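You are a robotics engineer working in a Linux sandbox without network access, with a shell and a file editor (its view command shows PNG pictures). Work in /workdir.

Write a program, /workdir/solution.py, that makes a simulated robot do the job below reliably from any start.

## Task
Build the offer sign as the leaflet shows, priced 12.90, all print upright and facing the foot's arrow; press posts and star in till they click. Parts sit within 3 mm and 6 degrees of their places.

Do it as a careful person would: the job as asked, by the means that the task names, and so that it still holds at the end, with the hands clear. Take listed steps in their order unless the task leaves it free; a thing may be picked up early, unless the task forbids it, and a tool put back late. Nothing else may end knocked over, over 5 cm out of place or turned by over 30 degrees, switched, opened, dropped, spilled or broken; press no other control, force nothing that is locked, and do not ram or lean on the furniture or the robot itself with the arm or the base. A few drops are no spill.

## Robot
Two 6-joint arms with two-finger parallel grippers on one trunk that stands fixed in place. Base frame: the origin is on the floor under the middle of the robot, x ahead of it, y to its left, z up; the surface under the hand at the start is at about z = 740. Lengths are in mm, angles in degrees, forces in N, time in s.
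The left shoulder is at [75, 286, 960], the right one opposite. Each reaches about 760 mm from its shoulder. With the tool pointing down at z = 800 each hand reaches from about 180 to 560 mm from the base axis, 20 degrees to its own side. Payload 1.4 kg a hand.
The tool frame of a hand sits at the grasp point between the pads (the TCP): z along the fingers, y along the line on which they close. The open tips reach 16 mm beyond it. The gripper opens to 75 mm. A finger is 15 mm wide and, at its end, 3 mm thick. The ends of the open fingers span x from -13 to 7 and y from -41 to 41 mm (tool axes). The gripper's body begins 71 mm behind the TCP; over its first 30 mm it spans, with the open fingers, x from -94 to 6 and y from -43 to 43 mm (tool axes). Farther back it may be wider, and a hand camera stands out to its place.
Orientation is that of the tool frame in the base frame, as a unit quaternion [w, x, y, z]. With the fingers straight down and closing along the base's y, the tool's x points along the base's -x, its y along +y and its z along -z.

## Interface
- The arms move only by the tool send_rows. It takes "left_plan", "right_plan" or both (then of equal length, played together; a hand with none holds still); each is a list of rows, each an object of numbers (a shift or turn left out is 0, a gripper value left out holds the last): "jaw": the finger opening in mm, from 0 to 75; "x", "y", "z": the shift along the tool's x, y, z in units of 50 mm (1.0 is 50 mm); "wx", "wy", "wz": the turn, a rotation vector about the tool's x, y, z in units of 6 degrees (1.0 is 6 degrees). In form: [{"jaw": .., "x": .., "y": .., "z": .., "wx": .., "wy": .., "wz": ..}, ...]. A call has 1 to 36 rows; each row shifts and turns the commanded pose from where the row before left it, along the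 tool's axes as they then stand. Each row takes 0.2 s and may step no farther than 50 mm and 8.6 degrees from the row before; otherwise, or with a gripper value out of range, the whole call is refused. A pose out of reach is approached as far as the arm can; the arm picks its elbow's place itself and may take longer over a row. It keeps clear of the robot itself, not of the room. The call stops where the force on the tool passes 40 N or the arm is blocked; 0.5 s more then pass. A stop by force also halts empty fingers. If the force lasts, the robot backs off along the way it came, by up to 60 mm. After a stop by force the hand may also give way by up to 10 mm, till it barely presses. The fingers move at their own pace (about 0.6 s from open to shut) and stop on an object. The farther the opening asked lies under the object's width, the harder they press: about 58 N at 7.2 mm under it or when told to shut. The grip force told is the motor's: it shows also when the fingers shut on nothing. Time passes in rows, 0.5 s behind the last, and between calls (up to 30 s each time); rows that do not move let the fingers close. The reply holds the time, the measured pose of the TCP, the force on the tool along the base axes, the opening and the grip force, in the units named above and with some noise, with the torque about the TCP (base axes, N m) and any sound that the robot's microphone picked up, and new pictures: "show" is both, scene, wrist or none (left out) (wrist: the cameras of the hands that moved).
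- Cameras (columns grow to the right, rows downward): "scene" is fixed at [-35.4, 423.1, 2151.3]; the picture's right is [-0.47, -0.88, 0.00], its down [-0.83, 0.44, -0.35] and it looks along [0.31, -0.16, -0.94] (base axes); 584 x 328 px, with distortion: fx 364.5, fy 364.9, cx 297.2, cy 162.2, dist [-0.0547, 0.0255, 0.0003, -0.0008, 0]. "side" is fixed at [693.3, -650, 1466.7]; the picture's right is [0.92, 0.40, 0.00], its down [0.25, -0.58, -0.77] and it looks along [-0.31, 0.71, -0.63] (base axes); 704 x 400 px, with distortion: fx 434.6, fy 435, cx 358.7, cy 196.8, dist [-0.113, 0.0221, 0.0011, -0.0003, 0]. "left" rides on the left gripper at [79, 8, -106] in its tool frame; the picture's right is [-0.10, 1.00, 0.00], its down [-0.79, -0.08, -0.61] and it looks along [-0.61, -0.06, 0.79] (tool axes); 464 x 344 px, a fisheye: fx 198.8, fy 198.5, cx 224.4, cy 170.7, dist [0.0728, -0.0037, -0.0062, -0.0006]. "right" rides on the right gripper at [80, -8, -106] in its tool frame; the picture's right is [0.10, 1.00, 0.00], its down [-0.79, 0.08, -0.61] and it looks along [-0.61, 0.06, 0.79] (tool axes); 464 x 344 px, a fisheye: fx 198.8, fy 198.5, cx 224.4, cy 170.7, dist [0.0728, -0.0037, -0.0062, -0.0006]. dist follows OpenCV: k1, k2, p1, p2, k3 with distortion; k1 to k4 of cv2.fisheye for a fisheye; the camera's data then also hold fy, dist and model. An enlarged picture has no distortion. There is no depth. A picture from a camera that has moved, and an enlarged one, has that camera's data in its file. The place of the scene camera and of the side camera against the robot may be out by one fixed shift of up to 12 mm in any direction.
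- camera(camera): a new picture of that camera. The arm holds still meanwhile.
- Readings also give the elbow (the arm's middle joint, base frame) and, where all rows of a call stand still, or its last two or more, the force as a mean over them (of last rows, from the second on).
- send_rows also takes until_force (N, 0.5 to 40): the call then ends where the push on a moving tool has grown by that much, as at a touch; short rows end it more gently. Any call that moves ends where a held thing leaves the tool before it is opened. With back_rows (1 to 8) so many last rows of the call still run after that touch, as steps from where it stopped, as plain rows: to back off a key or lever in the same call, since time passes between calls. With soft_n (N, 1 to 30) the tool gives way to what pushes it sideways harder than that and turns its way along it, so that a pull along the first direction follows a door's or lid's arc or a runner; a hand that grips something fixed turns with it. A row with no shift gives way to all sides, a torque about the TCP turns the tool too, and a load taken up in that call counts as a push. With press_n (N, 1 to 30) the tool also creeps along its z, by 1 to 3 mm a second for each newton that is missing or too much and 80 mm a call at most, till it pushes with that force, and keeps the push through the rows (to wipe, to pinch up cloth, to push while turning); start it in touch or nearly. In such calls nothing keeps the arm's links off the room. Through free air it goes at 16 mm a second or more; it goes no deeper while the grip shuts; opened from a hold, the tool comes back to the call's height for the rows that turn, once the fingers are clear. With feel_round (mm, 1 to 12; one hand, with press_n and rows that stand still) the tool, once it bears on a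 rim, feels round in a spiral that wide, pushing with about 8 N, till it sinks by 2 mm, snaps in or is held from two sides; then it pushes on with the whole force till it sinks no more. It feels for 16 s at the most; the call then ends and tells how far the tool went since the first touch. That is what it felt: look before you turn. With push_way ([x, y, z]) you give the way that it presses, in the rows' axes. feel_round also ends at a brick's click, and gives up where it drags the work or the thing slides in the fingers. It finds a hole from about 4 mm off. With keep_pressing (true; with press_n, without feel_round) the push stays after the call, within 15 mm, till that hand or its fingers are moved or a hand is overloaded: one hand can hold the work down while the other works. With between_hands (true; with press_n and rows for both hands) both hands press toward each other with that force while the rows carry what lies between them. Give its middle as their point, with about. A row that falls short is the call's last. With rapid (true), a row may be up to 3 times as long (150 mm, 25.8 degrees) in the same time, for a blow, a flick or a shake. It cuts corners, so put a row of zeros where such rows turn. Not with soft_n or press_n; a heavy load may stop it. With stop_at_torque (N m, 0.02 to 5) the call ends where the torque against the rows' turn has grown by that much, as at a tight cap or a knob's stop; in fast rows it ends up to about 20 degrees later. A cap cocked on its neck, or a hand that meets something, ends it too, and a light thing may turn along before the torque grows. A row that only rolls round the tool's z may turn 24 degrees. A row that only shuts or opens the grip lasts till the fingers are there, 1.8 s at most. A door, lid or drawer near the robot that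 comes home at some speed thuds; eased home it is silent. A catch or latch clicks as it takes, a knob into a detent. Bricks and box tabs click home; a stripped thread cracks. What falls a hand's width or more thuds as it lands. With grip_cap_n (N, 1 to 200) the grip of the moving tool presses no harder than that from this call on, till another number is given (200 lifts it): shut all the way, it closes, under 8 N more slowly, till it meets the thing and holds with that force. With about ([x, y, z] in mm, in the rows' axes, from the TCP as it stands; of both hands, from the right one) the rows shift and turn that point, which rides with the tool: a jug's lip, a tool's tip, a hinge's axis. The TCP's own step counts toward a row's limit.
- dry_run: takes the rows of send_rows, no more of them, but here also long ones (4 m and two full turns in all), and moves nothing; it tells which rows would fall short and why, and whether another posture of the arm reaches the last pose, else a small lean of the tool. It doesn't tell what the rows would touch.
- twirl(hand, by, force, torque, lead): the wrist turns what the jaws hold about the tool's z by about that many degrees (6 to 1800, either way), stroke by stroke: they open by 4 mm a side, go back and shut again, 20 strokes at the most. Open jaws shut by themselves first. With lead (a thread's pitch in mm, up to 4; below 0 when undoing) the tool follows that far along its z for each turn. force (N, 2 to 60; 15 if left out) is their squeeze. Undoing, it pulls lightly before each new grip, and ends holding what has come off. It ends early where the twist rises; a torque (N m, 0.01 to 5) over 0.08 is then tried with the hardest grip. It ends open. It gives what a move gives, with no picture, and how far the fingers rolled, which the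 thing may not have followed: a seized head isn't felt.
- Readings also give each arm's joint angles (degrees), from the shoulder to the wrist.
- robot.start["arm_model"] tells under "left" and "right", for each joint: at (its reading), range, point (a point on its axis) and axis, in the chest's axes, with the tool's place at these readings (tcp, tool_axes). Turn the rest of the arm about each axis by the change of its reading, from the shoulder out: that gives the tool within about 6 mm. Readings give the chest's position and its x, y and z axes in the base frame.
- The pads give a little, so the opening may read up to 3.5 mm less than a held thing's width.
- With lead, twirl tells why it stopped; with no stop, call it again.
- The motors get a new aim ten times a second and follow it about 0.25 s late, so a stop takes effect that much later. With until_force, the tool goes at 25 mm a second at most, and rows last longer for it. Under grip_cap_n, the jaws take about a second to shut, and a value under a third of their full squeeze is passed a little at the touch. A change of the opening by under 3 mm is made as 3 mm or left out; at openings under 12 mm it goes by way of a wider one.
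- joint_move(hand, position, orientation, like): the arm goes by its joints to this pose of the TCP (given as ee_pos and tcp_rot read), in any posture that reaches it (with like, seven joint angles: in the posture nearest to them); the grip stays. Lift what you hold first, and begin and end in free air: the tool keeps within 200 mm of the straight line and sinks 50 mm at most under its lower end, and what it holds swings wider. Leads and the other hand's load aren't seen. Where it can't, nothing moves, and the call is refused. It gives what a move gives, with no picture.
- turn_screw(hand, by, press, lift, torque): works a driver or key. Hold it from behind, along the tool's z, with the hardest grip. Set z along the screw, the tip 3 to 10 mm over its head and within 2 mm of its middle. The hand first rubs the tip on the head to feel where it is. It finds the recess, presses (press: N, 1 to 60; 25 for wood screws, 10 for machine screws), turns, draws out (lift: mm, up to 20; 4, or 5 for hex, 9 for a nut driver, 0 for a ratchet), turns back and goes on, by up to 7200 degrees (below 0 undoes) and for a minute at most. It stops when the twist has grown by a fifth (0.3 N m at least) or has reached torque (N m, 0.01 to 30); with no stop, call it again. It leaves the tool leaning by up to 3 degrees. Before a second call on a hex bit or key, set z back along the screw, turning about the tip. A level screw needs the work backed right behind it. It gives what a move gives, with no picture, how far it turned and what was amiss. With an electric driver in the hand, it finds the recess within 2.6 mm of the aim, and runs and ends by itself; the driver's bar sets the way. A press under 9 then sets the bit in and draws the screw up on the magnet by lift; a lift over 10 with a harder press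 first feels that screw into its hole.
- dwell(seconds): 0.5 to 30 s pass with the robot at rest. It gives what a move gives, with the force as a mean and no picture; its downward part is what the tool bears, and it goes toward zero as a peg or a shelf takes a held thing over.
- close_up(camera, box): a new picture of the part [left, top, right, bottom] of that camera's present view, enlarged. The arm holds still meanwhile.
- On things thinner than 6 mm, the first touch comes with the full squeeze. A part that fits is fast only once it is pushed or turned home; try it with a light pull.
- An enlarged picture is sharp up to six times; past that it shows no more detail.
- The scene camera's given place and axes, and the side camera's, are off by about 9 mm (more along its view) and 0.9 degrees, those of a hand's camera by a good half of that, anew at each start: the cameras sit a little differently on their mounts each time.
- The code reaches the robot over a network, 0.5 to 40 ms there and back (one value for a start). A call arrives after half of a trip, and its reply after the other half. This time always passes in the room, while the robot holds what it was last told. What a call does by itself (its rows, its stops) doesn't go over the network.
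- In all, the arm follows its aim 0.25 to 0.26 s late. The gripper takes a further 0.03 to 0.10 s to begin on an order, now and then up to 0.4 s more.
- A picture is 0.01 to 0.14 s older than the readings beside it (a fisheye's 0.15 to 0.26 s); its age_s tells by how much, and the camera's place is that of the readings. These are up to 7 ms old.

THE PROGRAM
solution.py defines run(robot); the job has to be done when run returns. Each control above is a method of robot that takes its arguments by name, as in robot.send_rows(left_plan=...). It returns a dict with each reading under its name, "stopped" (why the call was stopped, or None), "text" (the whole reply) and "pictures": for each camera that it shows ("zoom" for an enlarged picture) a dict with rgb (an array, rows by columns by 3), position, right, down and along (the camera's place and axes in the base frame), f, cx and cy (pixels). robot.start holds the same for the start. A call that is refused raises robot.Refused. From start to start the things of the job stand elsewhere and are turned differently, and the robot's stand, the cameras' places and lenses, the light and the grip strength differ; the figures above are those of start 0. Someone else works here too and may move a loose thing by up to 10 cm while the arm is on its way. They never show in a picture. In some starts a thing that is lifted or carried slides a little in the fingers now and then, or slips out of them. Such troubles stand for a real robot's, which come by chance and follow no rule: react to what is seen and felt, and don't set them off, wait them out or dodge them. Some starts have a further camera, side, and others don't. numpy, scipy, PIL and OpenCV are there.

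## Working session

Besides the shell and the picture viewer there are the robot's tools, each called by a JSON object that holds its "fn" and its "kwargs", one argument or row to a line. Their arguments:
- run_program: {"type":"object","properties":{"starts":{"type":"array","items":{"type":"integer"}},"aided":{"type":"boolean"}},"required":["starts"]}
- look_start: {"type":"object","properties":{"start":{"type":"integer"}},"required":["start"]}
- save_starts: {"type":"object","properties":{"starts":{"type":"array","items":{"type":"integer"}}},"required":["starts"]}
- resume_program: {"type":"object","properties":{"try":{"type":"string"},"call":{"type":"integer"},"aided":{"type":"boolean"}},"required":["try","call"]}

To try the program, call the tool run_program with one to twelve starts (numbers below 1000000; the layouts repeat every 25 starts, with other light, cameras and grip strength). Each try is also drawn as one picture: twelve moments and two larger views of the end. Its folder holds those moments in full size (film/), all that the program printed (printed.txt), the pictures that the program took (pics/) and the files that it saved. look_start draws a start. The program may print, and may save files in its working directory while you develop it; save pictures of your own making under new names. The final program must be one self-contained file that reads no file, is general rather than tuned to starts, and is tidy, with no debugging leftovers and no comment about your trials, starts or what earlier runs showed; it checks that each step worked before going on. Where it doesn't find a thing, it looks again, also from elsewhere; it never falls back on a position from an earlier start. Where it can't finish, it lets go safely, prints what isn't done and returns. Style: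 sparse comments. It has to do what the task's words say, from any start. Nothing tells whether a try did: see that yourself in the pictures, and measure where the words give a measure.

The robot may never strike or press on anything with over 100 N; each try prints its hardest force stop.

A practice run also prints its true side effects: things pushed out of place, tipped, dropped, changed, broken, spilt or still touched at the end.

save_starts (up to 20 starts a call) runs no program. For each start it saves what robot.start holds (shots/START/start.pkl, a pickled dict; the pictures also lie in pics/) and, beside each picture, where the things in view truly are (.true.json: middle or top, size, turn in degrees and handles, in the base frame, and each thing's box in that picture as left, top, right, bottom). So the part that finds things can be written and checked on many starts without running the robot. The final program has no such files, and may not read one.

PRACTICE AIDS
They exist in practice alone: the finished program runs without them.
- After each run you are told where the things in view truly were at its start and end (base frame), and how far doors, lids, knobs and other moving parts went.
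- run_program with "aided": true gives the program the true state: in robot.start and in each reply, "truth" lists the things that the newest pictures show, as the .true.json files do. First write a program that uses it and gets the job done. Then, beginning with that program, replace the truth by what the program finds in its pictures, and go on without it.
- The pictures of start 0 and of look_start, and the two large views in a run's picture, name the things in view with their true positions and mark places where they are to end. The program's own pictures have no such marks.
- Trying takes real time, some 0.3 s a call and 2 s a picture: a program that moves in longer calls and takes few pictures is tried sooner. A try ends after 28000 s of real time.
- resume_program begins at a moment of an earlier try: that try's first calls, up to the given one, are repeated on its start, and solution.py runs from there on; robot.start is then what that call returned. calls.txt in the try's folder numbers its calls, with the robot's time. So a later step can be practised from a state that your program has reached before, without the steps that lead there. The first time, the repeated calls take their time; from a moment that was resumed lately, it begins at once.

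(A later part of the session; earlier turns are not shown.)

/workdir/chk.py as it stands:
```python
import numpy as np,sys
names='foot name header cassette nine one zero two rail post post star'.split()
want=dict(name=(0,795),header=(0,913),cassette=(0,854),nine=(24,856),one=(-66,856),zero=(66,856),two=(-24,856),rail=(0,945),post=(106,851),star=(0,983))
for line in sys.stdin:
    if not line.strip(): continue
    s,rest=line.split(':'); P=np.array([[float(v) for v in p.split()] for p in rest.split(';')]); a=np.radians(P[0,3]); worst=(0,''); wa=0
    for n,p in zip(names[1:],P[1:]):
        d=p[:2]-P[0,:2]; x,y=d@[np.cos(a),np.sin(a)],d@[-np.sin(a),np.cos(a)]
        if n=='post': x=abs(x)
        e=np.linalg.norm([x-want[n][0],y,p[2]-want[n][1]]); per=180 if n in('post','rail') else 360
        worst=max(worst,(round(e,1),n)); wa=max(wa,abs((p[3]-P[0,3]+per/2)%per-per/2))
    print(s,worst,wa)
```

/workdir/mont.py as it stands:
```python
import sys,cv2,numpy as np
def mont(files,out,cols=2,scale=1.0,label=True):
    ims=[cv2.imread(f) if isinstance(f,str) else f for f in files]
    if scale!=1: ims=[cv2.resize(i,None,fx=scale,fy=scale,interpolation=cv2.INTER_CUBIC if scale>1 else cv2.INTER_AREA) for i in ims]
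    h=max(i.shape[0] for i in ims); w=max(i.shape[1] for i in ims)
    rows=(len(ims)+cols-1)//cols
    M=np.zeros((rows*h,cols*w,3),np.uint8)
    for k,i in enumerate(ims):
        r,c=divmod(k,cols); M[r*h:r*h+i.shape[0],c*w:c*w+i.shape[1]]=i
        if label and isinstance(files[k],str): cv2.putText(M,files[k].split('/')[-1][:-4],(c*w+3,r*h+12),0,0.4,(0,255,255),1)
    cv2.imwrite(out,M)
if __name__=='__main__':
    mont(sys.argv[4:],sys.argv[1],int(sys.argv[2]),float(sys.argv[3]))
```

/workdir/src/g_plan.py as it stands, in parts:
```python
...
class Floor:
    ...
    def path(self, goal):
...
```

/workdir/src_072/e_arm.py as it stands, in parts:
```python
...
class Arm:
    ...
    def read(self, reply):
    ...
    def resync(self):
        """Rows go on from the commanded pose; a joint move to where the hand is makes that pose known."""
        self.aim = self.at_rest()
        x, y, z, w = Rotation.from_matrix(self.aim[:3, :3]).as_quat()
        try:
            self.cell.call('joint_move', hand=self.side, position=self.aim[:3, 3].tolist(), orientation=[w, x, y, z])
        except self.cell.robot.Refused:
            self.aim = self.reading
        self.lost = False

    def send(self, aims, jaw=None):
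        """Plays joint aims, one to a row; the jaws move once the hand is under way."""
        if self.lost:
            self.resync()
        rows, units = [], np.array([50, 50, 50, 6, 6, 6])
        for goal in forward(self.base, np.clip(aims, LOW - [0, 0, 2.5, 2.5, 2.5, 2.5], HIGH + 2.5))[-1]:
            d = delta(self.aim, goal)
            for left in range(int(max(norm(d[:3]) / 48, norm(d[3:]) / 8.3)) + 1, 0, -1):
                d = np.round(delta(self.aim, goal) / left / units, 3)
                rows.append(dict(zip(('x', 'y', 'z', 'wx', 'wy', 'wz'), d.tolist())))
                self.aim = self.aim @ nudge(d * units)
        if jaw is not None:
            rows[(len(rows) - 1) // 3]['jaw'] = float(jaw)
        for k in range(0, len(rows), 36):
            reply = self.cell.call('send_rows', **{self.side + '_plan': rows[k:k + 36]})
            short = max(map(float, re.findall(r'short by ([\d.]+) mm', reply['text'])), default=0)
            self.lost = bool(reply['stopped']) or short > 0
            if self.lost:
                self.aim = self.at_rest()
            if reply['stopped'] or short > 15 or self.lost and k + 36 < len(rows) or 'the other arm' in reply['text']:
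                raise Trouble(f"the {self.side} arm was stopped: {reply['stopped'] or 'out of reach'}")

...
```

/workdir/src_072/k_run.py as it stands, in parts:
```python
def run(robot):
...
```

{"fn": "run_program", "kwargs": {
  "starts": [350,352,353,356,359,362,363,364,366,369,371,373],
  "aided": false
}}

```text
start 350: the program ran to its end; ended at 1065 s after 583 calls; force stops 0; side effects: none; picture: runs/072_start350/film.png
truly, at the start (base frame, mm): sign foot middle [600.0, -85.0, 757.0], turned -161.0 degrees; name slat middle [457.0, 279.0, 769.0], turned -62.0 degrees; header slat middle [506.0, 306.0, 769.0], turned -62.0 degrees; price cassette middle [270.0, 434.0, 778.0], turned -92.0 degrees; figure nine tile middle [259.0, -129.0, 780.0], turned -76.0 degrees; figure one tile middle [293.0, -265.0, 780.0], turned -76.0 degrees; figure zero tile middle [321.0, -113.0, 780.0], turned -76.0 degrees; figure two tile middle [338.0, -181.0, 780.0], turned -76.0 degrees; top rail middle [384.0, 67.0, 749.0], turned -12.0 degrees; sign post middle [521.0, -327.0, 846.0], turned -121.0 degrees; sign post middle [563.0, -258.0, 846.0], turned -121.0 degrees; sale star middle [409.0, 253.0, 788.0], turned -62.0 degrees; figure five tile middle [276.0, -197.0, 780.0], turned -76.0 degrees; figure seven tile middle [355.0, -249.0, 780.0], turned -76.0 degrees; tile block middle [307.0, -189.0, 751.0], turned -76.0 degrees; slat block middle [457.0, 279.0, 750.0], turned -62.0 degrees
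truly, at the end (base frame, mm): sign foot middle [354.0, 34.0, 757.0], turned -153.0 degrees; name slat middle [354.0, 34.0, 795.0], turned -153.0 degrees; header slat middle [353.0, 34.0, 913.0], turned -153.0 degrees; price cassette middle [354.0, 33.0, 854.0], turned -153.0 degrees; figure nine tile middle [334.0, 22.0, 856.0], turned -153.0 degrees; figure one tile middle [414.0, 64.0, 856.0], turned -153.0 degrees; figure zero tile middle [295.0, 3.0, 856.0], turned -153.0 degrees; figure two tile middle [375.0, 44.0, 856.0], turned -153.0 degrees; top rail middle [354.0, 34.0, 945.0], turned 27.0 degrees; sign post middle [448.0, 82.0, 851.0], turned 27.0 degrees; sign post middle [260.0, -15.0, 851.0], turned 27.0 degrees; sale star middle [354.0, 34.0, 983.0], turned -152.0 degrees; end cap middle [299.0, -632.0, 751.0], turned -178.0 degrees
The sign is built.

start 352: the program ran to its end; ended at 1171 s after 671 calls; force stops 0; side effects: none; picture: runs/072_start352/film.png
truly, at the start (base frame, mm): sign foot middle [467.0, 113.0, 757.0], turned 90.0 degrees; name slat middle [504.0, 426.0, 769.0], turned -100.0 degrees; header slat middle [558.0, 416.0, 769.0], turned -100.0 degrees; price cassette middle [357.0, 371.0, 778.0], turned -90.0 degrees; figure nine tile middle [443.0, -175.0, 780.0], turned -77.0 degrees; figure one tile middle [475.0, -311.0, 780.0], turned -77.0 degrees; figure zero tile middle [505.0, -160.0, 780.0], turned -77.0 degrees; figure two tile middle [521.0, -228.0, 780.0], turned -77.0 degrees; top rail middle [331.0, 98.0, 749.0], turned 79.0 degrees; sign post middle [669.0, -281.0, 846.0], turned -89.0 degrees; sign post middle [668.0, -201.0, 846.0], turned -89.0 degrees; sale star middle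 [449.0, 435.0, 788.0], turned -100.0 degrees; end cap middle [349.0, -632.0, 751.0], turned -178.0 degrees; end cap middle [409.0, -632.0, 751.0], turned -178.0 degrees; figure five tile middle [459.0, -243.0, 780.0], turned -77.0 degrees; figure seven tile middle [537.0, -296.0, 780.0], turned -77.0 degrees
truly, at the end (base frame, mm): sign foot middle [359.0, 57.0, 757.0], turned 132.0 degrees; name slat middle [359.0, 57.0, 795.0], turned 132.0 degrees; header slat middle [359.0, 58.0, 913.0], turned 132.0 degrees; price cassette middle [359.0, 56.0, 854.0], turned 132.0 degrees; figure nine tile middle [343.0, 75.0, 856.0], turned 132.0 degrees; figure one tile middle [404.0, 6.0, 856.0], turned 132.0 degrees; figure zero tile middle [315.0, 106.0, 856.0], turned 132.0 degrees; figure two tile middle [376.0, 40.0, 856.0], turned 132.0 degrees; top rail middle [358.0, 57.0, 945.0], turned 132.0 degrees; sign post middle [430.0, -22.0, 851.0], turned -48.0 degrees; sign post middle [289.0, 136.0, 851.0], turned -48.0 degrees; sale star middle [358.0, 57.0, 983.0], turned 132.0 degrees
The sign is built.

start 353: the program ran to its end; ended at 1201 s after 671 calls; force stops 1, the hardest at 40 N; side effects: none; picture: runs/072_start353/film.png
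truly, at the start (base frame, mm): sign foot middle [529.0, 158.0, 757.0], turned -24.0 degrees; name slat middle [547.0, 434.0, 769.0], turned -70.0 degrees; header slat middle [598.0, 452.0, 769.0], turned -70.0 degrees; price cassette middle [378.0, 407.0, 778.0], turned -76.0 degrees; figure nine tile middle [400.0, -184.0, 780.0], turned -79.0 degrees; figure one tile middle [427.0, -322.0, 780.0], turned -79.0 degrees; figure zero tile middle [463.0, -172.0, 780.0], turned -79.0 degrees; figure two tile middle [476.0, -241.0, 780.0], turned -79.0 degrees; top rail middle [637.0, -144.0, 749.0], turned -106.0 degrees; sign post middle [737.0, -314.0, 846.0], turned -99.0 degrees; sign post middle [749.0, -235.0, 846.0], turned -99.0 degrees; sale star middle [495.0, 415.0, 788.0], turned -70.0 degrees; figure five tile middle [413.0, -253.0, 780.0], turned -79.0 degrees; figure seven tile middle [490.0, -309.0, 780.0], turned -79.0 degrees; end cap middle [399.0, -632.0, 751.0], turned -178.0 degrees; tile block middle [445.0, -247.0, 751.0], turned -79.0 degrees
truly, at the end (base frame, mm): sign foot middle [389.0, 52.0, 757.0], turned -79.0 degrees; name slat middle [389.0, 52.0, 795.0], turned -79.0 degrees; header slat middle [389.0, 52.0, 913.0], turned -79.0 degrees; price cassette middle [388.0, 53.0, 854.0], turned -79.0 degrees; figure nine tile middle [393.0, 29.0, 856.0], turned -80.0 degrees; figure one tile middle [377.0, 118.0, 856.0], turned -79.0 degrees; figure zero tile middle [401.0, -13.0, 856.0], turned -79.0 degrees; figure two tile middle [384.0, 76.0, 856.0], turned -79.0 degrees; top rail middle [388.0, 53.0, 945.0], turned -79.0 degrees; sign post middle [370.0, 156.0, 851.0], turned -80.0 degrees; sign post middle [408.0, -52.0,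 851.0], turned 100.0 degrees; sale star middle [388.0, 53.0, 983.0], turned -80.0 degrees
The sign is built.

start 356: the program ran to its end; ended at 1218 s after 713 calls; force stops 0; side effects: none; picture: runs/072_start356/film.png
truly, at the start (base frame, mm): sign foot middle [546.0, -121.0, 757.0], turned 163.0 degrees; name slat middle [554.0, 270.0, 769.0], turned -94.0 degrees; header slat middle [609.0, 267.0, 769.0], turned -94.0 degrees; price cassette middle [436.0, 280.0, 778.0], turned -95.0 degrees; figure nine tile middle [425.0, -261.0, 780.0], turned -92.0 degrees; figure one tile middle [419.0, -401.0, 780.0], turned -92.0 degrees; figure zero tile middle [488.0, -264.0, 780.0], turned -92.0 degrees; figure two tile middle [485.0, -334.0, 780.0], turned -92.0 degrees; top rail middle [526.0, 63.0, 749.0], turned 8.0 degrees; sign post middle [643.0, -470.0, 846.0], turned -129.0 degrees; sign post middle [693.0, -408.0, 846.0], turned -129.0 degrees; sale star middle [499.0, 274.0, 788.0], turned -94.0 degrees; figure five tile middle [422.0, -331.0, 780.0], turned -92.0 degrees; tile block middle [454.0, -332.0, 751.0], turned -92.0 degrees; figure seven tile middle [482.0, -404.0, 780.0], turned -92.0 degrees; slat block middle [554.0, 270.0, 750.0], turned -94.0 degrees
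truly, at the end (base frame, mm): sign foot middle [441.0, 17.0, 757.0], turned -73.0 degrees; name slat middle [441.0, 17.0, 795.0], turned -73.0 degrees; header slat middle [441.0, 18.0, 913.0], turned -73.0 degrees; price cassette middle [441.0, 18.0, 854.0], turned -73.0 degrees; figure nine tile middle [448.0, -6.0, 856.0], turned -73.0 degrees; figure one tile middle [421.0, 82.0, 856.0], turned -73.0 degrees; figure zero tile middle [460.0, -46.0, 856.0], turned -73.0 degrees; figure two tile middle [434.0, 41.0, 856.0], turned -73.0 degrees; top rail middle [441.0, 17.0, 945.0], turned -73.0 degrees; sign post middle [411.0, 119.0, 851.0], turned -73.0 degrees; sign post middle [472.0, -84.0, 851.0], turned -73.0 degrees; sale star middle [441.0, 17.0, 983.0], turned -73.0 degrees
The sign is built.

start 359: the program ran to its end; ended at 1198 s after 697 calls; force stops 0; side effects: none; picture: runs/072_start359/film.png
truly, at the start (base frame, mm): sign foot middle [540.0, 65.0, 757.0], turned 58.0 degrees; name slat middle [478.0, 427.0, 769.0], turned -65.0 degrees; header slat middle [528.0, 450.0, 769.0], turned -65.0 degrees; price cassette middle [304.0, 296.0, 778.0], turned -84.0 degrees; figure nine tile middle [400.0, -184.0, 780.0], turned -62.0 degrees; figure one tile middle [465.0, -308.0, 780.0], turned -62.0 degrees; figure zero tile middle [457.0, -154.0, 780.0], turned -62.0 degrees; figure two tile middle [490.0, -216.0, 780.0], turned -62.0 degrees; top rail middle [385.0, 120.0, 749.0], turned -91.0 degrees; sign post middle [748.0, -204.0, 846.0], turned -58.0 degrees; sign post middle [705.0, -137.0, 846.0], turned -58.0 degrees; sale star middle [428.0, 404.0, 788.0], turned -65.0 degrees; end cap middle [349.0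, -632.0, 751.0], turned -178.0 degrees; end cap middle [409.0, -632.0, 751.0], turned -178.0 degrees; figure five tile middle [433.0, -246.0, 780.0], turned -62.0 degrees; figure seven tile middle [522.0, -278.0, 780.0], turned -62.0 degrees
truly, at the end (base frame, mm): sign foot middle [390.0, 71.0, 757.0], turned -17.0 degrees; name slat middle [390.0, 71.0, 795.0], turned -17.0 degrees; header slat middle [389.0, 70.0, 913.0], turned -17.0 degrees; price cassette middle [389.0, 71.0, 854.0], turned -17.0 degrees; figure nine tile middle [413.0, 63.0, 856.0], turned -18.0 degrees; figure one tile middle [326.0, 91.0, 856.0], turned -17.0 degrees; figure zero tile middle [452.0, 51.0, 856.0], turned -18.0 degrees; figure two tile middle [367.0, 78.0, 856.0], turned -18.0 degrees; top rail middle [389.0, 72.0, 945.0], turned -17.0 degrees; sign post middle [289.0, 103.0, 851.0], turned -18.0 degrees; sign post middle [491.0, 39.0, 851.0], turned -17.0 degrees; sale star middle [389.0, 72.0, 983.0], turned -17.0 degrees
The sign is built.

start 362: the program ran to its end; ended at 1230 s after 670 calls; force stops 0; side effects: none; picture: runs/072_start362/film.png
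truly, at the start (base frame, mm): sign foot middle [723.0, -119.0, 757.0], turned 173.0 degrees; name slat middle [495.0, 272.0, 769.0], turned -85.0 degrees; header slat middle [550.0, 278.0, 769.0], turned -85.0 degrees; price cassette middle [376.0, 324.0, 778.0], turned -95.0 degrees; figure nine tile middle [385.0, -121.0, 780.0], turned -89.0 degrees; figure one tile middle [388.0, -261.0, 780.0], turned -89.0 degrees; figure zero tile middle [449.0, -120.0, 780.0], turned -89.0 degrees; figure two tile middle [450.0, -190.0, 780.0], turned -89.0 degrees; top rail middle [399.0, 44.0, 749.0], turned 173.0 degrees; sign post middle [590.0, -434.0, 846.0], turned -64.0 degrees; sign post middle [555.0, -362.0, 846.0], turned -64.0 degrees; sale star middle [441.0, 267.0, 788.0], turned -85.0 degrees; figure five tile middle [386.0, -191.0, 780.0], turned -89.0 degrees; figure seven tile middle [452.0, -260.0, 780.0], turned -89.0 degrees; tile block middle [418.0, -191.0, 751.0], turned -89.0 degrees; slat block middle [495.0, 272.0, 750.0], turned -85.0 degrees
truly, at the end (base frame, mm): sign foot middle [401.0, 66.0, 757.0], turned 161.0 degrees; name slat middle [401.0, 66.0, 795.0], turned 161.0 degrees; header slat middle [401.0, 67.0, 913.0], turned 161.0 degrees; price cassette middle [401.0, 65.0, 854.0], turned 161.0 degrees; figure nine tile middle [379.0, 73.0, 856.0], turned 161.0 degrees; figure one tile middle [464.0, 44.0, 856.0], turned 161.0 degrees; figure zero tile middle [338.0, 87.0, 856.0], turned 161.0 degrees; figure two tile middle [424.0, 57.0, 856.0], turned 161.0 degrees; top rail middle [401.0, 67.0, 945.0], turned 161.0 degrees; sign post middle [501.0, 32.0, 851.0], turned -19.0 degrees; sign post middle [301.0, 100.0, 851.0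], turned -19.0 degrees; sale star middle [401.0, 67.0, 983.0], turned 161.0 degrees
The sign is built.

start 363: the program ran to its end; ended at 1324 s after 759 calls; force stops 0; side effects: none; picture: runs/072_start363/film.png
truly, at the start (base frame, mm): sign foot middle [397.0, 151.0, 757.0], turned 97.0 degrees; name slat middle [518.0, 458.0, 769.0], turned -81.0 degrees; header slat middle [573.0, 467.0, 769.0], turned -81.0 degrees; price cassette middle [349.0, 459.0, 778.0], turned -121.0 degrees; figure nine tile middle [465.0, -74.0, 780.0], turned -103.0 degrees; figure one tile middle [435.0, -210.0, 780.0], turned -103.0 degrees; figure zero tile middle [528.0, -87.0, 780.0], turned -103.0 degrees; figure two tile middle [512.0, -156.0, 780.0], turned -103.0 degrees; top rail middle [537.0, 154.0, 749.0], turned -72.0 degrees; sign post middle [688.0, -214.0, 846.0], turned -87.0 degrees; sign post middle [684.0, -134.0, 846.0], turned -87.0 degrees; sale star middle [464.0, 449.0, 788.0], turned -81.0 degrees; end cap middle [349.0, -582.0, 751.0], turned -178.0 degrees; end cap middle [409.0, -582.0, 751.0], turned -178.0 degrees; figure seven tile middle [497.0, -224.0, 780.0], turned -103.0 degrees; tongue bar middle [506.0, -612.0, 771.0], turned -90.0 degrees
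truly, at the end (base frame, mm): sign foot middle [367.0, 54.0, 757.0], turned 175.0 degrees; name slat middle [367.0, 55.0, 795.0], turned 175.0 degrees; header slat middle [368.0, 54.0, 913.0], turned 175.0 degrees; price cassette middle [368.0, 54.0, 854.0], turned 175.0 degrees; figure nine tile middle [344.0, 56.0, 856.0], turned 175.0 degrees; figure one tile middle [434.0, 48.0, 856.0], turned 174.0 degrees; figure zero tile middle [301.0, 60.0, 856.0], turned 175.0 degrees; figure two tile middle [391.0, 52.0, 856.0], turned 175.0 degrees; top rail middle [367.0, 55.0, 945.0], turned -5.0 degrees; sign post middle [262.0, 64.0, 851.0], turned 174.0 degrees; sign post middle [473.0, 44.0, 851.0], turned -5.0 degrees; sale star middle [367.0, 55.0, 983.0], turned 175.0 degrees
The sign is built.

start 364: the program ran to its end; ended at 1226 s after 692 calls; force stops 0; side effects: none; picture: runs/072_start364/film.png
truly, at the start (base frame, mm): sign foot middle [496.0, 90.0, 757.0], turned 2.0 degrees; name slat middle [437.0, 437.0, 769.0], turned -67.0 degrees; header slat middle [487.0, 458.0, 769.0], turned -67.0 degrees; price cassette middle [254.0, 402.0, 778.0], turned -95.0 degrees; figure nine tile middle [336.0, -175.0, 780.0], turned -93.0 degrees; figure one tile middle [328.0, -315.0, 780.0], turned -93.0 degrees; figure zero tile middle [400.0, -179.0, 780.0], turned -93.0 degrees; figure two tile middle [396.0, -249.0, 780.0], turned -93.0 degrees; top rail middle [284.0, 13.0, 749.0], turned 105.0 degrees; sign post middle [506.0, -305.0, 846.0], turned -82.0 degrees; sign post middle [494.0, -226.0, 846.0], turned -82.0 degrees; sale star middle [387.0, 415.0, 788.0], turned -67.0 degrees; figure seven tile middle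 [391.0, -319.0, 780.0], turned -93.0 degrees; figure five tile middle [332.0, -245.0, 780.0], turned -93.0 degrees; end cap middle [299.0, -632.0, 751.0], turned -178.0 degrees; end cap middle [359.0, -632.0, 751.0], turned -178.0 degrees
truly, at the end (base frame, mm): sign foot middle [344.0, 85.0, 757.0], turned -111.0 degrees; name slat middle [344.0, 86.0, 795.0], turned -110.0 degrees; header slat middle [344.0, 86.0, 913.0], turned -111.0 degrees; price cassette middle [343.0, 85.0, 854.0], turned -111.0 degrees; figure nine tile middle [335.0, 62.0, 856.0], turned -111.0 degrees; figure one tile middle [367.0, 148.0, 856.0], turned -111.0 degrees; figure zero tile middle [320.0, 23.0, 856.0], turned -111.0 degrees; figure two tile middle [352.0, 108.0, 856.0], turned -111.0 degrees; top rail middle [343.0, 86.0, 945.0], turned -111.0 degrees; sign post middle [381.0, 185.0, 851.0], turned 68.0 degrees; sign post middle [306.0, -14.0, 851.0], turned -111.0 degrees; sale star middle [343.0, 86.0, 983.0], turned -111.0 degrees; end cap middle [299.0, -632.0, 751.0], turned -178.0 degrees
The sign is built.

start 366: the program ran to its end; ended at 1210 s after 712 calls; force stops 0; side effects: none; picture: runs/072_start366/film.png
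truly, at the start (base frame, mm): sign foot middle [551.0, 130.0, 757.0], turned 0.0 degrees; name slat middle [606.0, 352.0, 769.0], turned -90.0 degrees; header slat middle [661.0, 351.0, 769.0], turned -90.0 degrees; price cassette middle [472.0, 335.0, 778.0], turned -75.0 degrees; figure nine tile middle [390.0, -143.0, 780.0], turned -90.0 degrees; figure one tile middle [390.0, -283.0, 780.0], turned -90.0 degrees; figure zero tile middle [454.0, -143.0, 780.0], turned -90.0 degrees; figure two tile middle [454.0, -213.0, 780.0], turned -90.0 degrees; top rail middle [358.0, 99.0, 749.0], turned 108.0 degrees; sign post middle [582.0, -397.0, 846.0], turned -127.0 degrees; sign post middle [630.0, -333.0, 846.0], turned -127.0 degrees; sale star middle [551.0, 352.0, 788.0], turned -90.0 degrees; figure seven tile middle [454.0, -283.0, 780.0], turned -90.0 degrees; figure five tile middle [390.0, -213.0, 780.0], turned -90.0 degrees; end cap middle [399.0, -682.0, 751.0], turned -178.0 degrees; tile block middle [422.0, -213.0, 751.0], turned -90.0 degrees
truly, at the end (base frame, mm): sign foot middle [371.0, 68.0, 757.0], turned -79.0 degrees; name slat middle [371.0, 69.0, 795.0], turned -79.0 degrees; header slat middle [371.0, 68.0, 913.0], turned -79.0 degrees; price cassette middle [371.0, 69.0, 854.0], turned -79.0 degrees; figure nine tile middle [375.0, 45.0, 856.0], turned -79.0 degrees; figure one tile middle [358.0, 134.0, 856.0], turned -79.0 degrees; figure zero tile middle [383.0, 3.0, 856.0], turned -79.0 degrees; figure two tile middle [366.0, 92.0, 856.0], turned -79.0 degrees; top rail middle [371.0, 68.0, 945.0], turned 101.0 degrees; sign post middle [391.0, -36.0, 851.0], turned -80.0 degrees; sign post middle [351.0, 172.0, 851.0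], turned -79.0 degrees; sale star middle [371.0, 68.0, 983.0], turned -79.0 degrees
The sign is built.

start 369: the program ran to its end; ended at 1281 s after 673 calls; force stops 0; side effects: none; picture: runs/072_start369/film.png
truly, at the start (base frame, mm): sign foot middle [683.0, 18.0, 757.0], turned 1.0 degrees; name slat middle [494.0, 349.0, 769.0], turned -94.0 degrees; header slat middle [549.0, 345.0, 769.0], turned -94.0 degrees; price cassette middle [349.0, 419.0, 778.0], turned -93.0 degrees; figure nine tile middle [433.0, -135.0, 780.0], turned -119.0 degrees; figure one tile middle [365.0, -258.0, 780.0], turned -119.0 degrees; figure zero tile middle [489.0, -166.0, 780.0], turned -119.0 degrees; figure two tile middle [455.0, -227.0, 780.0], turned -119.0 degrees; top rail middle [447.0, 84.0, 749.0], turned -118.0 degrees; sign post middle [669.0, -328.0, 846.0], turned -102.0 degrees; sign post middle [685.0, -250.0, 846.0], turned -102.0 degrees; sale star middle [439.0, 353.0, 788.0], turned -94.0 degrees; figure seven tile middle [422.0, -288.0, 780.0], turned -119.0 degrees; end cap middle [399.0, -632.0, 751.0], turned -178.0 degrees; end cap middle [459.0, -632.0, 751.0], turned -178.0 degrees; figure five tile middle [399.0, -196.0, 780.0], turned -119.0 degrees
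truly, at the end (base frame, mm): sign foot middle [388.0, 29.0, 757.0], turned -111.0 degrees; name slat middle [388.0, 29.0, 795.0], turned -111.0 degrees; header slat middle [388.0, 29.0, 913.0], turned -111.0 degrees; price cassette middle [388.0, 30.0, 854.0], turned -111.0 degrees; figure nine tile middle [380.0, 8.0, 856.0], turned -111.0 degrees; figure one tile middle [412.0, 92.0, 856.0], turned -111.0 degrees; figure zero tile middle [364.0, -33.0, 856.0], turned -111.0 degrees; figure two tile middle [397.0, 52.0, 856.0], turned -111.0 degrees; top rail middle [388.0, 30.0, 945.0], turned -111.0 degrees; sign post middle [426.0, 128.0, 851.0], turned -111.0 degrees; sign post middle [351.0, -70.0, 851.0], turned -111.0 degrees; sale star middle [388.0, 30.0, 983.0], turned -111.0 degrees
The sign is built.

start 371: the program ran to its end; ended at 1121 s after 635 calls; force stops 0; side effects: none; picture: runs/072_start371/film.png
truly, at the start (base frame, mm): sign foot middle [646.0, -44.0, 757.0], turned 177.0 degrees; name slat middle [494.0, 377.0, 769.0], turned -115.0 degrees; header slat middle [544.0, 353.0, 769.0], turned -115.0 degrees; price cassette middle [326.0, 404.0, 778.0], turned -86.0 degrees; figure nine tile middle [424.0, -149.0, 780.0], turned -100.0 degrees; figure one tile middle [401.0, -287.0, 780.0], turned -100.0 degrees; figure zero tile middle [487.0, -160.0, 780.0], turned -100.0 degrees; figure two tile middle [476.0, -229.0, 780.0], turned -100.0 degrees; top rail middle [303.0, -66.0, 749.0], turned -86.0 degrees; sign post middle [632.0, -292.0, 846.0], turned -127.0 degrees; sign post middle [680.0, -228.0, 846.0], turned -127.0 degrees; sale star middle [444.0, 400.0, 788.0], turned -115.0 degrees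; end cap middle [349.0, -632.0, 751.0], turned -178.0 degrees; end cap middle [409.0, -632.0, 751.0], turned -178.0 degrees; figure seven tile middle [464.0, -298.0, 780.0], turned -100.0 degrees; slat block middle [494.0, 377.0, 750.0], turned -115.0 degrees
truly, at the end (base frame, mm): sign foot middle [401.0, 50.0, 757.0], turned 143.0 degrees; name slat middle [401.0, 50.0, 795.0], turned 143.0 degrees; header slat middle [401.0, 50.0, 913.0], turned 143.0 degrees; price cassette middle [401.0, 49.0, 854.0], turned 143.0 degrees; figure nine tile middle [382.0, 63.0, 856.0], turned 143.0 degrees; figure one tile middle [453.0, 10.0, 856.0], turned 143.0 degrees; figure zero tile middle [347.0, 89.0, 856.0], turned 143.0 degrees; figure two tile middle [421.0, 35.0, 856.0], turned 143.0 degrees; top rail middle [400.0, 50.0, 945.0], turned -37.0 degrees; sign post middle [486.0, -14.0, 851.0], turned 143.0 degrees; sign post middle [316.0, 114.0, 851.0], turned -37.0 degrees; sale star middle [400.0, 50.0, 983.0], turned 143.0 degrees
The sign is built.

start 373: the program ran to its end; ended at 1066 s after 584 calls; force stops 0; side effects: none; picture: runs/072_start373/film.png
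truly, at the start (base frame, mm): sign foot middle [516.0, -21.0, 757.0], turned 107.0 degrees; name slat middle [481.0, 364.0, 769.0], turned -104.0 degrees; header slat middle [535.0, 350.0, 769.0], turned -104.0 degrees; price cassette middle [285.0, 273.0, 778.0], turned -100.0 degrees; figure nine tile middle [250.0, -163.0, 780.0], turned -85.0 degrees; figure one tile middle [262.0, -302.0, 780.0], turned -85.0 degrees; figure zero tile middle [313.0, -157.0, 780.0], turned -85.0 degrees; figure two tile middle [320.0, -227.0, 780.0], turned -85.0 degrees; top rail middle [326.0, -2.0, 749.0], turned 49.0 degrees; sign post middle [543.0, -341.0, 846.0], turned -125.0 degrees; sign post middle [588.0, -275.0, 846.0], turned -125.0 degrees; sale star middle [428.0, 377.0, 788.0], turned -104.0 degrees; figure five tile middle [256.0, -232.0, 780.0], turned -85.0 degrees; figure seven tile middle [326.0, -296.0, 780.0], turned -85.0 degrees; tile block middle [288.0, -229.0, 751.0], turned -85.0 degrees; post block middle [565.0, -308.0, 757.0], turned -125.0 degrees
truly, at the end (base frame, mm): sign foot middle [386.0, 35.0, 757.0], turned 128.0 degrees; name slat middle [385.0, 35.0, 795.0], turned 128.0 degrees; header slat middle [385.0, 35.0, 913.0], turned 128.0 degrees; price cassette middle [385.0, 35.0, 854.0], turned 128.0 degrees; figure nine tile middle [371.0, 54.0, 856.0], turned 128.0 degrees; figure one tile middle [427.0, -18.0, 856.0], turned 128.0 degrees; figure zero tile middle [344.0, 87.0, 856.0], turned 128.0 degrees; figure two tile middle [400.0, 16.0, 856.0], turned 128.0 degrees; top rail middle [385.0, 35.0, 945.0], turned 128.0 degrees; sign post middle [451.0, -48.0, 851.0], turned -51.0 degrees; sign post middle [320.0, 118.0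, 851.0], turned -51.0 degrees; sale star middle [385.0, 35.0, 983.0], turned 128.0 degrees; figure five tile middle [256.0, -232.0, 780.0], turned -85.0 degrees; figure seven tile middle [326.0, -296.0, 780.0], turned -85.0 degrees; end cap middle [299.0, -632.0, 751.0], turned -178.0 degrees
The sign is built.
```

```bash
cd /workdir && python3 chk.py <<'EOF'
350: 354 34 757 -153; 354 34 795 -153; 353 34 913 -153; 354 33 854 -153; 334 22 856 -153; 414 64 856 -153; 295 3 856 -153; 375 44 856 -153; 354 34 945 27; 448 82 851 27; 260 -15 851 27; 354 34 983 -152
352: 359 57 757 132; 359 57 795 132; 359 58 913 132; 359 56 854 132; 343 75 856 132; 404 6 856 132; 315 106 856 132; 376 40 856 132; 358 57 945 132; 430 -22 851 -48; 289 136 851 -48; 358 57 983 132
353: 389 52 757 -79; 389 52 795 -79; 389 52 913 -79; 388 53 854 -79; 393 29 856 -80; 377 118 856 -79; 401 -13 856 -79; 384 76 856 -79; 388 53 945 -79; 370 156 851 -80; 408 -52 851 100; 388 53 983 -80
356: 441 17 757 -73; 441 17 795 -73; 441 18 913 -73; 441 18 854 -73; 448 -6 856 -73; 421 82 856 -73; 460 -46 856 -73; 434 41 856 -73; 441 17 945 -73; 411 119 851 -73; 472 -84 851 -73; 441 17 983 -73
359: 390 71 757 -17; 390 71 795 -17; 389 70 913 -17; 389 71 854 -17; 413 63 856 -18; 326 91 856 -17; 452 51 856 -18; 367 78 856 -18; 389 72 945 -17; 289 103 851 -18; 491 39 851 -17; 389 72 983 -17
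362: 401 66 757 161; 401 66 795 161; 401 67 913 161; 401 65 854 161; 379 73 856 161; 464 44 856 161; 338 87 856 161; 424 57 856 161; 401 67 945 161; 501 32 851 -19; 301 100 851 -19; 401 67 983 161
363: 367 54 757 175; 367 55 795 175; 368 54 913 175; 368 54 854 175; 344 56 856 175; 434 48 856 174; 301 60 856 175; 391 52 856 175; 367 55 945 -5; 262 64 851 174; 473 44 851 -5; 367 55 983 175
364: 344 85 757 -111; 344 86 795 -110; 344 86 913 -111; 343 85 854 -111; 335 62 856 -111; 367 148 856 -111; 320 23 856 -111; 352 108 856 -111; 343 86 945 -111; 381 185 851 68; 306 -14 851 -111; 343 86 983 -111
366: 371 68 757 -79; 371 69 795 -79; 371 68 913 -79; 371 69 854 -79; 375 45 856 -79; 358 134 856 -79; 383 3 856 -79; 366 92 856 -79; 371 68 945 101; 391 -36 851 -80; 351 172 851 -79; 371 68 983 -79
369: 388 29 757 -111; 388 29 795 -111; 388 29 913 -111; 388 30 854 -111; 380 8 856 -111; 412 92 856 -111; 364 -33 856 -111; 397 52 856 -111; 388 30 945 -111; 426 128 851 -111; 351 -70 851 -111; 388 30 983 -111
371: 401 50 757 143; 401 50 795 143; 401 50 913 143; 401 49 854 143; 382 63 856 143; 453 10 856 143; 347 89 856 143; 421 35 856 143; 400 50 945 -37; 486 -14 851 143; 316 114 851 -37; 400 50 983 143
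373: 386 35 757 128; 385 35 795 128; 385 35 913 128; 385 35 854 128; 371 54 856 128; 427 -18 856 128; 344 87 856 128; 400 16 856 128; 385 35 945 128; 451 -48 851 -51; 320 118 851 -51; 385 35 983 128
EOF
cat rec.py; python3 rec.py 072 2>&1 | head -60; grep -il "force\|stopp" runs/072_start353/*.txt; grep -i "force\|stopp" runs/072_start353/calls.txt | head
```

```text
350 (np.float64(1.8), 'nine') 1.0
352 (np.float64(2.1), 'one') 0
353 (np.float64(1.4), 'star') 1.0
356 (np.float64(2.0), 'one') 0
359 (np.float64(1.4), 'star') 1.0
362 (np.float64(1.2), 'two') 0
363 (np.float64(1.3), 'one') 1.0
364 (np.float64(1.5), 'one') 1.0
366 (np.float64(1.3), 'one') 1.0
369 (np.float64(1.5), 'nine') 0
371 (np.float64(1.5), 'zero') 0
373 (np.float64(1.4), 'zero') 1.0
import sys,glob,json,os
for d in sorted(glob.glob('runs/%s_start*'%sys.argv[1])):
    calls=open(d+'/calls.txt').read().splitlines(); z=[l.split() for l in calls if 'close_up' in l]
    fs=sorted(glob.glob(d+'/pics/*_zoom.json'),key=lambda f:int(os.path.basename(f).split('_')[0])); out=[]
    for k,f in enumerate(fs):
        if json.load(open(f))['position']==json.load(open(d+'/pics/000_scene.json'))['position']: out.append((int(os.path.basename(f).split('_')[0]),z[k][1] if k<len(z) else '?'))
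    print(d,len(calls),len(fs),len(z),out[::3])
runs/072_start350 583 145 145 [(7, '14.1'), (79, '128.5'), (146, '259.8')]
runs/072_start352 671 158 158 [(6, '11.9'), (79, '127.6')]
runs/072_start353 671 162 162 [(6, '12.4'), (84, '139.0'), (614, '1013.4')]
runs/072_start356 713 156 156 [(7, '12.4'), (80, '127.5')]
runs/072_start359 697 166 166 [(6, '11.9'), (80, '125.6')]
runs/072_start362 670 157 157 [(7, '13.9'), (79, '129.6'), (638, '1086.4')]
runs/072_start363 759 191 191 [(7, '11.9'), (81, '128.5'), (696, '1152.6')]
runs/072_start364 692 161 161 [(6, '10.8'), (79, '122.9')]
runs/072_start366 712 172 172 [(6, '10.5'), (88, '139.1')]
runs/072_start369 673 156 156 [(6, '12.3'), (80, '126.0')]
runs/072_start371 635 157 157 [(7, '13.6'), (88, '142.7')]
runs/072_start373 584 151 151 [(7, '14.6'), (88, '147.7')]
```

View /workdir/runs/072_start353/film.png

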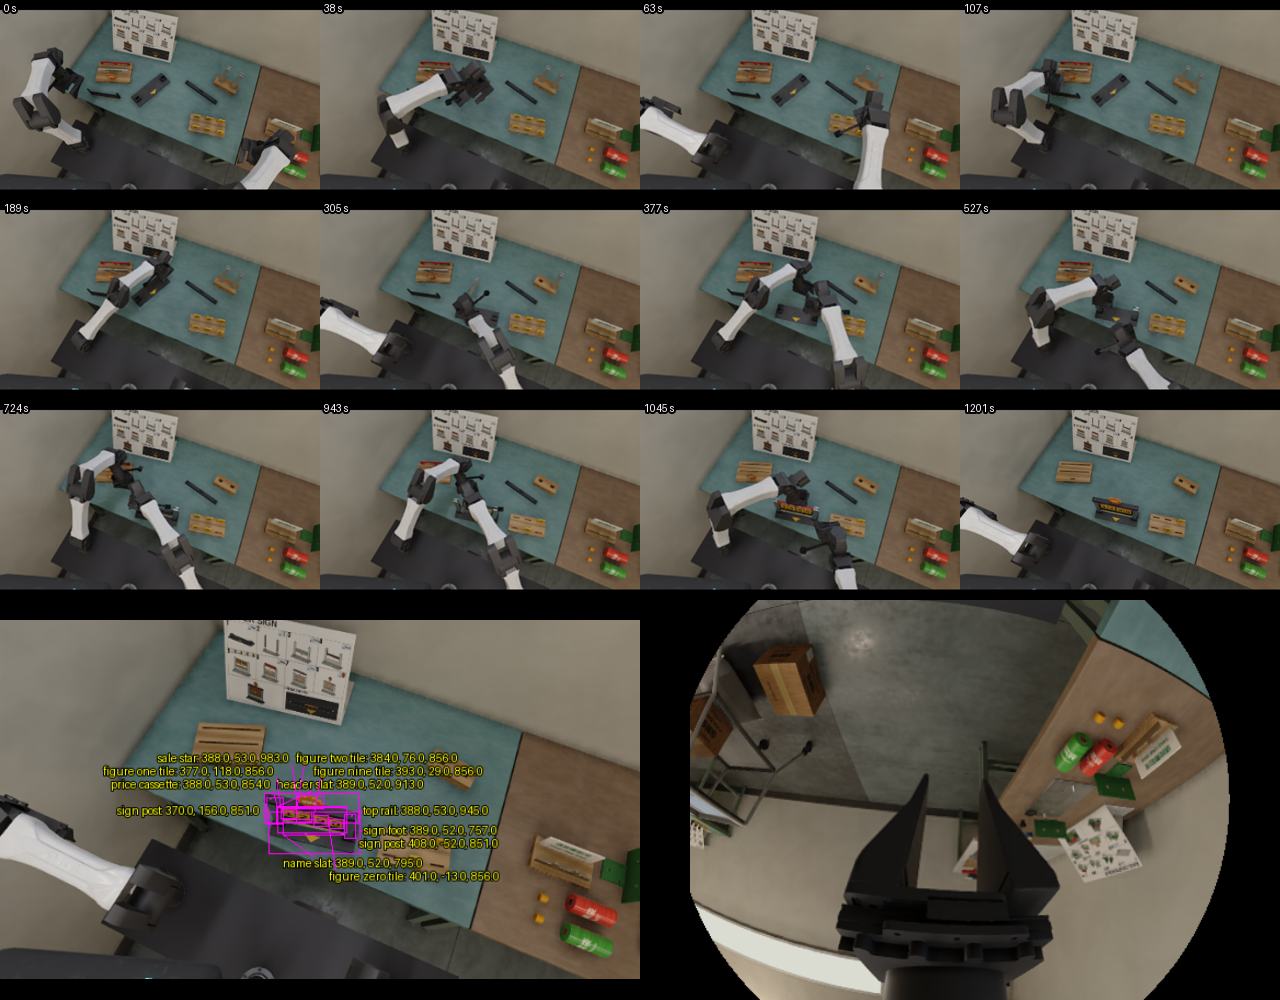

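```bash
cd /workdir && python3 - <<'EOF'
import glob,os,subprocess
files=[]
for s,n in ((350,146),(353,614),(362,638),(363,696)):
    d='runs/072_start%d'%s
    fs=sorted(glob.glob(d+'/pics/*_zoom.png'),key=lambda f:int(os.path.basename(f).split('_')[0]))
    k=[int(os.path.basename(f).split('_')[0]) for f in fs].index(n)
    files+=fs[k-4:k]+[fs[k+1]]
    calls=open(d+'/calls.txt').read().splitlines(); z=[i for i,l in enumerate(calls) if 'close_up' in l]
    print(s,' | '.join(calls[z[k-3]:z[k]+1]).replace('send_rows','sr').replace('close_up','cu').replace('joint_move','jm'))
subprocess.run(['python3','mont.py','v/m.png','5','0.52',*files])
from PIL import Image; print(Image.open('v/m.png').size)
EOF
```

```text
350 89 211.8 s cu | 90 213.6 s sr | 91 213.6 s cu | 92 214.8 s sr | 93 216.0 s sr | 94 217.9 s sr | 95 219.0 s sr | 96 220.2 s sr | 97 221.5 s sr | 98 222.9 s sr | 99 230.6 s sr | 100 232.8 s sr | 101 234.3 s sr | 102 235.2 s sr | 103 236.6 s sr | 104 238.0 s sr | 105 239.2 s sr | 106 240.1 s sr | 107 240.8 s jm | 108 242.0 s sr | 109 242.9 s sr | 110 244.0 s sr | 111 244.9 s sr | 112 246.2 s sr | 113 248.4 s sr | 114 250.5 s sr | 115 250.5 s cu | 116 251.4 s jm | 117 259.1 s sr | 118 259.8 s sr | 119 259.8 s cu
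353 536 962.7 s cu | 537 964.1 s jm | 538 972.0 s sr | 539 973.5 s sr | 540 974.2 s jm | 541 982.1 s sr | 542 984.0 s sr | 543 984.0 s cu | 544 985.8 s sr | 545 985.8 s cu | 546 987.0 s sr | 547 988.1 s sr | 548 989.2 s sr | 549 991.1 s sr | 550 992.2 s sr | 551 993.4 s sr | 552 994.5 s sr | 553 995.8 s sr | 554 996.7 s sr | 555 999.4 s sr | 556 1000.5 s sr | 557 1001.4 s sr | 558 1002.1 s jm | 559 1003.2 s sr | 560 1004.2 s sr | 561 1007.7 s sr | 562 1008.4 s jm | 563 1013.4 s sr | 564 1013.4 s cu
362 574 1058.3 s cu | 575 1058.3 s cu | 576 1059.6 s jm | 577 1066.8 s sr | 578 1067.5 s jm | 579 1073.4 s sr | 580 1073.4 s cu | 581 1074.6 s sr | 582 1075.5 s sr | 583 1076.7 s sr | 584 1077.6 s sr | 585 1078.3 s jm | 586 1086.4 s sr | 587 1086.4 s cu
363 622 1118.4 s cu | 623 1121.0 s sr | 624 1121.7 s sr | 625 1122.5 s sr | 626 1123.2 s sr | 627 1123.9 s sr | 628 1124.7 s sr | 629 1125.6 s sr | 630 1125.6 s cu | 631 1125.7 s cu | 632 1130.4 s sr | 633 1131.5 s sr | 634 1132.5 s sr | 635 1135.0 s sr | 636 1136.2 s sr | 637 1137.1 s sr | 638 1138.2 s sr | 639 1139.2 s sr | 640 1140.0 s jm | 641 1144.5 s sr | 642 1145.2 s jm | 643 1152.6 s sr | 644 1152.6 s cu
(1520, 964)
```

View /workdir/v/m.png

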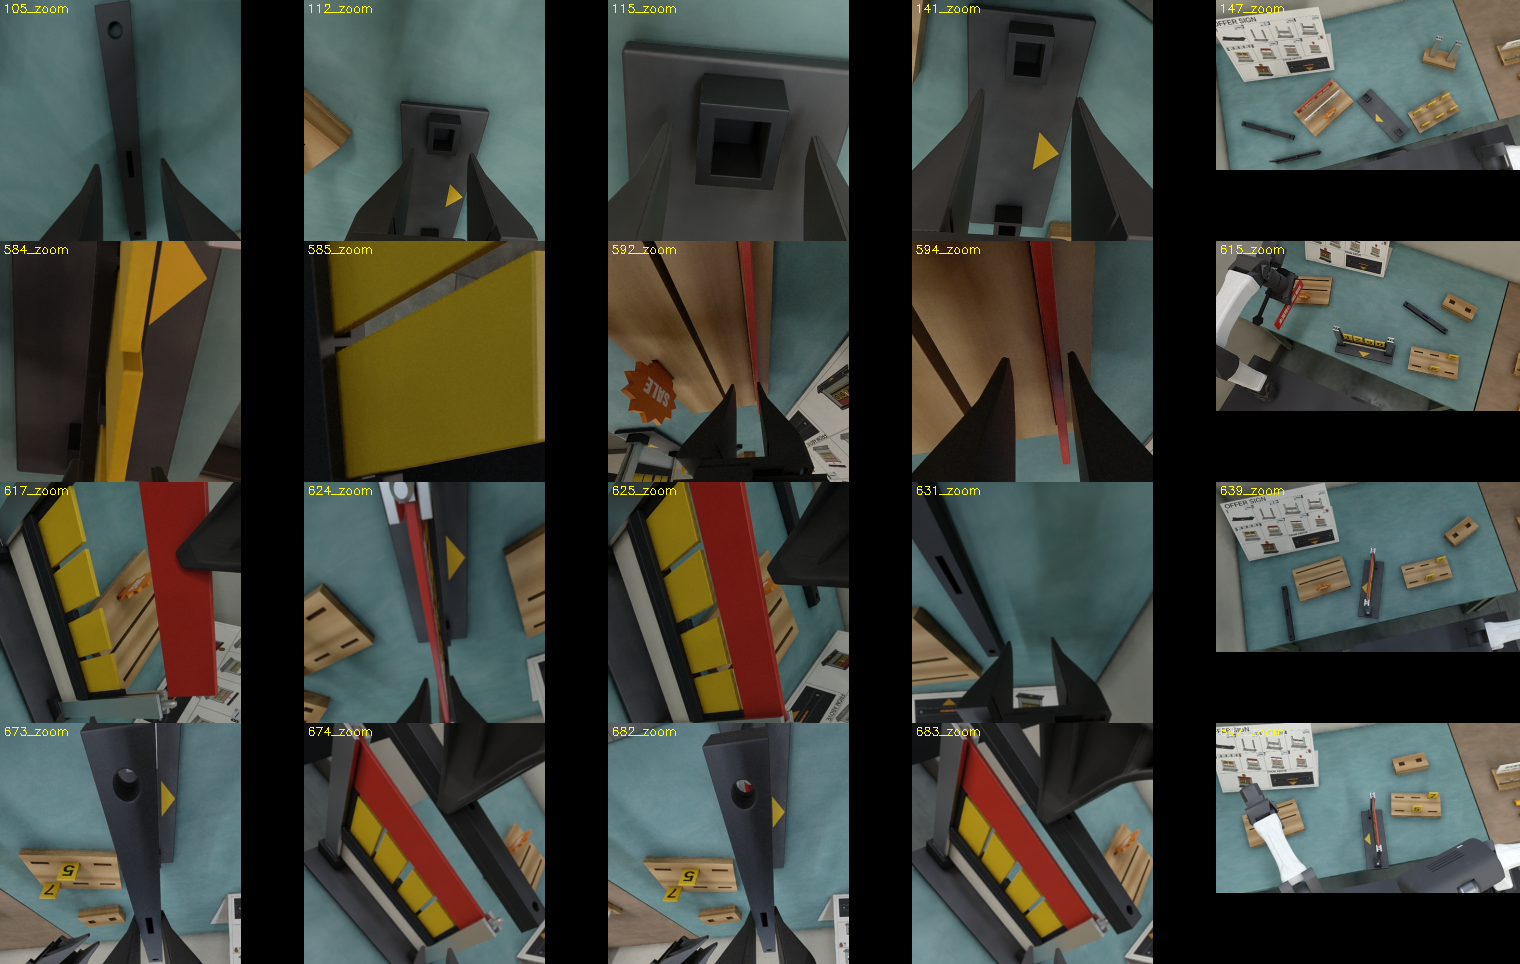

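```bash
cd /workdir && cmp solution.py v/solution_072.py && cat > solution.py <<'EOF'
def run(robot):
    print(robot.start['text'])
EOF
```

```text
(no output)
```

{"fn": "resume_program", "kwargs": {
  "try": "runs/072_start353",
  "call": 557
}}

```text
start 353: the program ran to its end; ended at 1001 s after 0 calls; force stops 1, the hardest at 40 N; side effects: sign head is still touched; picture: runs/073_start353/film.png
truly, at the start (base frame, mm): sign foot middle [529.0, 158.0, 757.0], turned -24.0 degrees; name slat middle [547.0, 434.0, 769.0], turned -70.0 degrees; header slat middle [598.0, 452.0, 769.0], turned -70.0 degrees; price cassette middle [378.0, 407.0, 778.0], turned -76.0 degrees; figure nine tile middle [400.0, -184.0, 780.0], turned -79.0 degrees; figure one tile middle [427.0, -322.0, 780.0], turned -79.0 degrees; figure zero tile middle [463.0, -172.0, 780.0], turned -79.0 degrees; figure two tile middle [476.0, -241.0, 780.0], turned -79.0 degrees; top rail middle [637.0, -144.0, 749.0], turned -106.0 degrees; sign post middle [737.0, -314.0, 846.0], turned -99.0 degrees; sign post middle [749.0, -235.0, 846.0], turned -99.0 degrees; sale star middle [495.0, 415.0, 788.0], turned -70.0 degrees; figure five tile middle [413.0, -253.0, 780.0], turned -79.0 degrees; figure seven tile middle [490.0, -309.0, 780.0], turned -79.0 degrees; end cap middle [399.0, -632.0, 751.0], turned -178.0 degrees; tile block middle [445.0, -247.0, 751.0], turned -79.0 degrees
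truly, at the end (base frame, mm): sign foot middle [389.0, 52.0, 757.0], turned -79.0 degrees; name slat middle [389.0, 52.0, 795.0], turned -79.0 degrees; header slat middle [584.0, 447.0, 786.0], turned -70.0 degrees; price cassette middle [388.0, 53.0, 854.0], turned -79.0 degrees; figure nine tile middle [392.0, 29.0, 856.0], turned -80.0 degrees; figure one tile middle [376.0, 118.0, 856.0], turned -79.0 degrees; figure zero tile middle [400.0, -13.0, 856.0], turned -79.0 degrees; figure two tile middle [384.0, 76.0, 856.0], turned -79.0 degrees; top rail middle [637.0, -144.0, 749.0], turned -106.0 degrees; sign post middle [370.0, 156.0, 851.0], turned -80.0 degrees; sign post middle [408.0, -52.0, 851.0], turned 100.0 degrees; sale star middle [496.0, 416.0, 788.0], turned -70.0 degrees; slat block middle [547.0, 434.0, 750.0], turned -70.0 degrees; leaflet middle [833.0, 340.0, 873.0], turned -82.0 degrees
time_s: 1001.4
left_ee_pos: [593.9, 460.0, 808.2]
left_tcp_rot: [0.171, 0.574, 0.8, -0.045]
left_ft_force: [7.8, 2.1, -1.0]
left_torque: [-0.01, 0.1, 0.02]
left_gripper_width: 4.2
left_grasp_force: 54.3
left_joint angles: [-17.9, 73.9, 0.0, 25.6, 72.7, 71.1, -88.0]
left_elbow: [320.0, 384.0, 1033.1]
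right_ee_pos: [54.5, -471.3, 1093.2]
right_tcp_rot: [0.161, 0.697, 0.677, -0.171]
right_ft_force: [-1.6, 0.1, -1.5]
right_torque: [0.05, -0.01, 0.03]
right_gripper_width: 16.0
right_grasp_force: 0.1
right_joint angles: [-91.4, -29.7, 0.0, 100.4, 82.1, 90.5, 0.1]
right_elbow: [62.9, -189.0, 1188.9]
right joints allow a turn about the tool's z of: [130.0, -130.0]
chest position: [0.1, -0.0, 960.2]
chest axes: [[1.0, 0.0, 0.0], [0.0, 1.0, 0.0], [0.0, 0.0, 1.0]]
stops so far: 1, the hardest at 40 N
```

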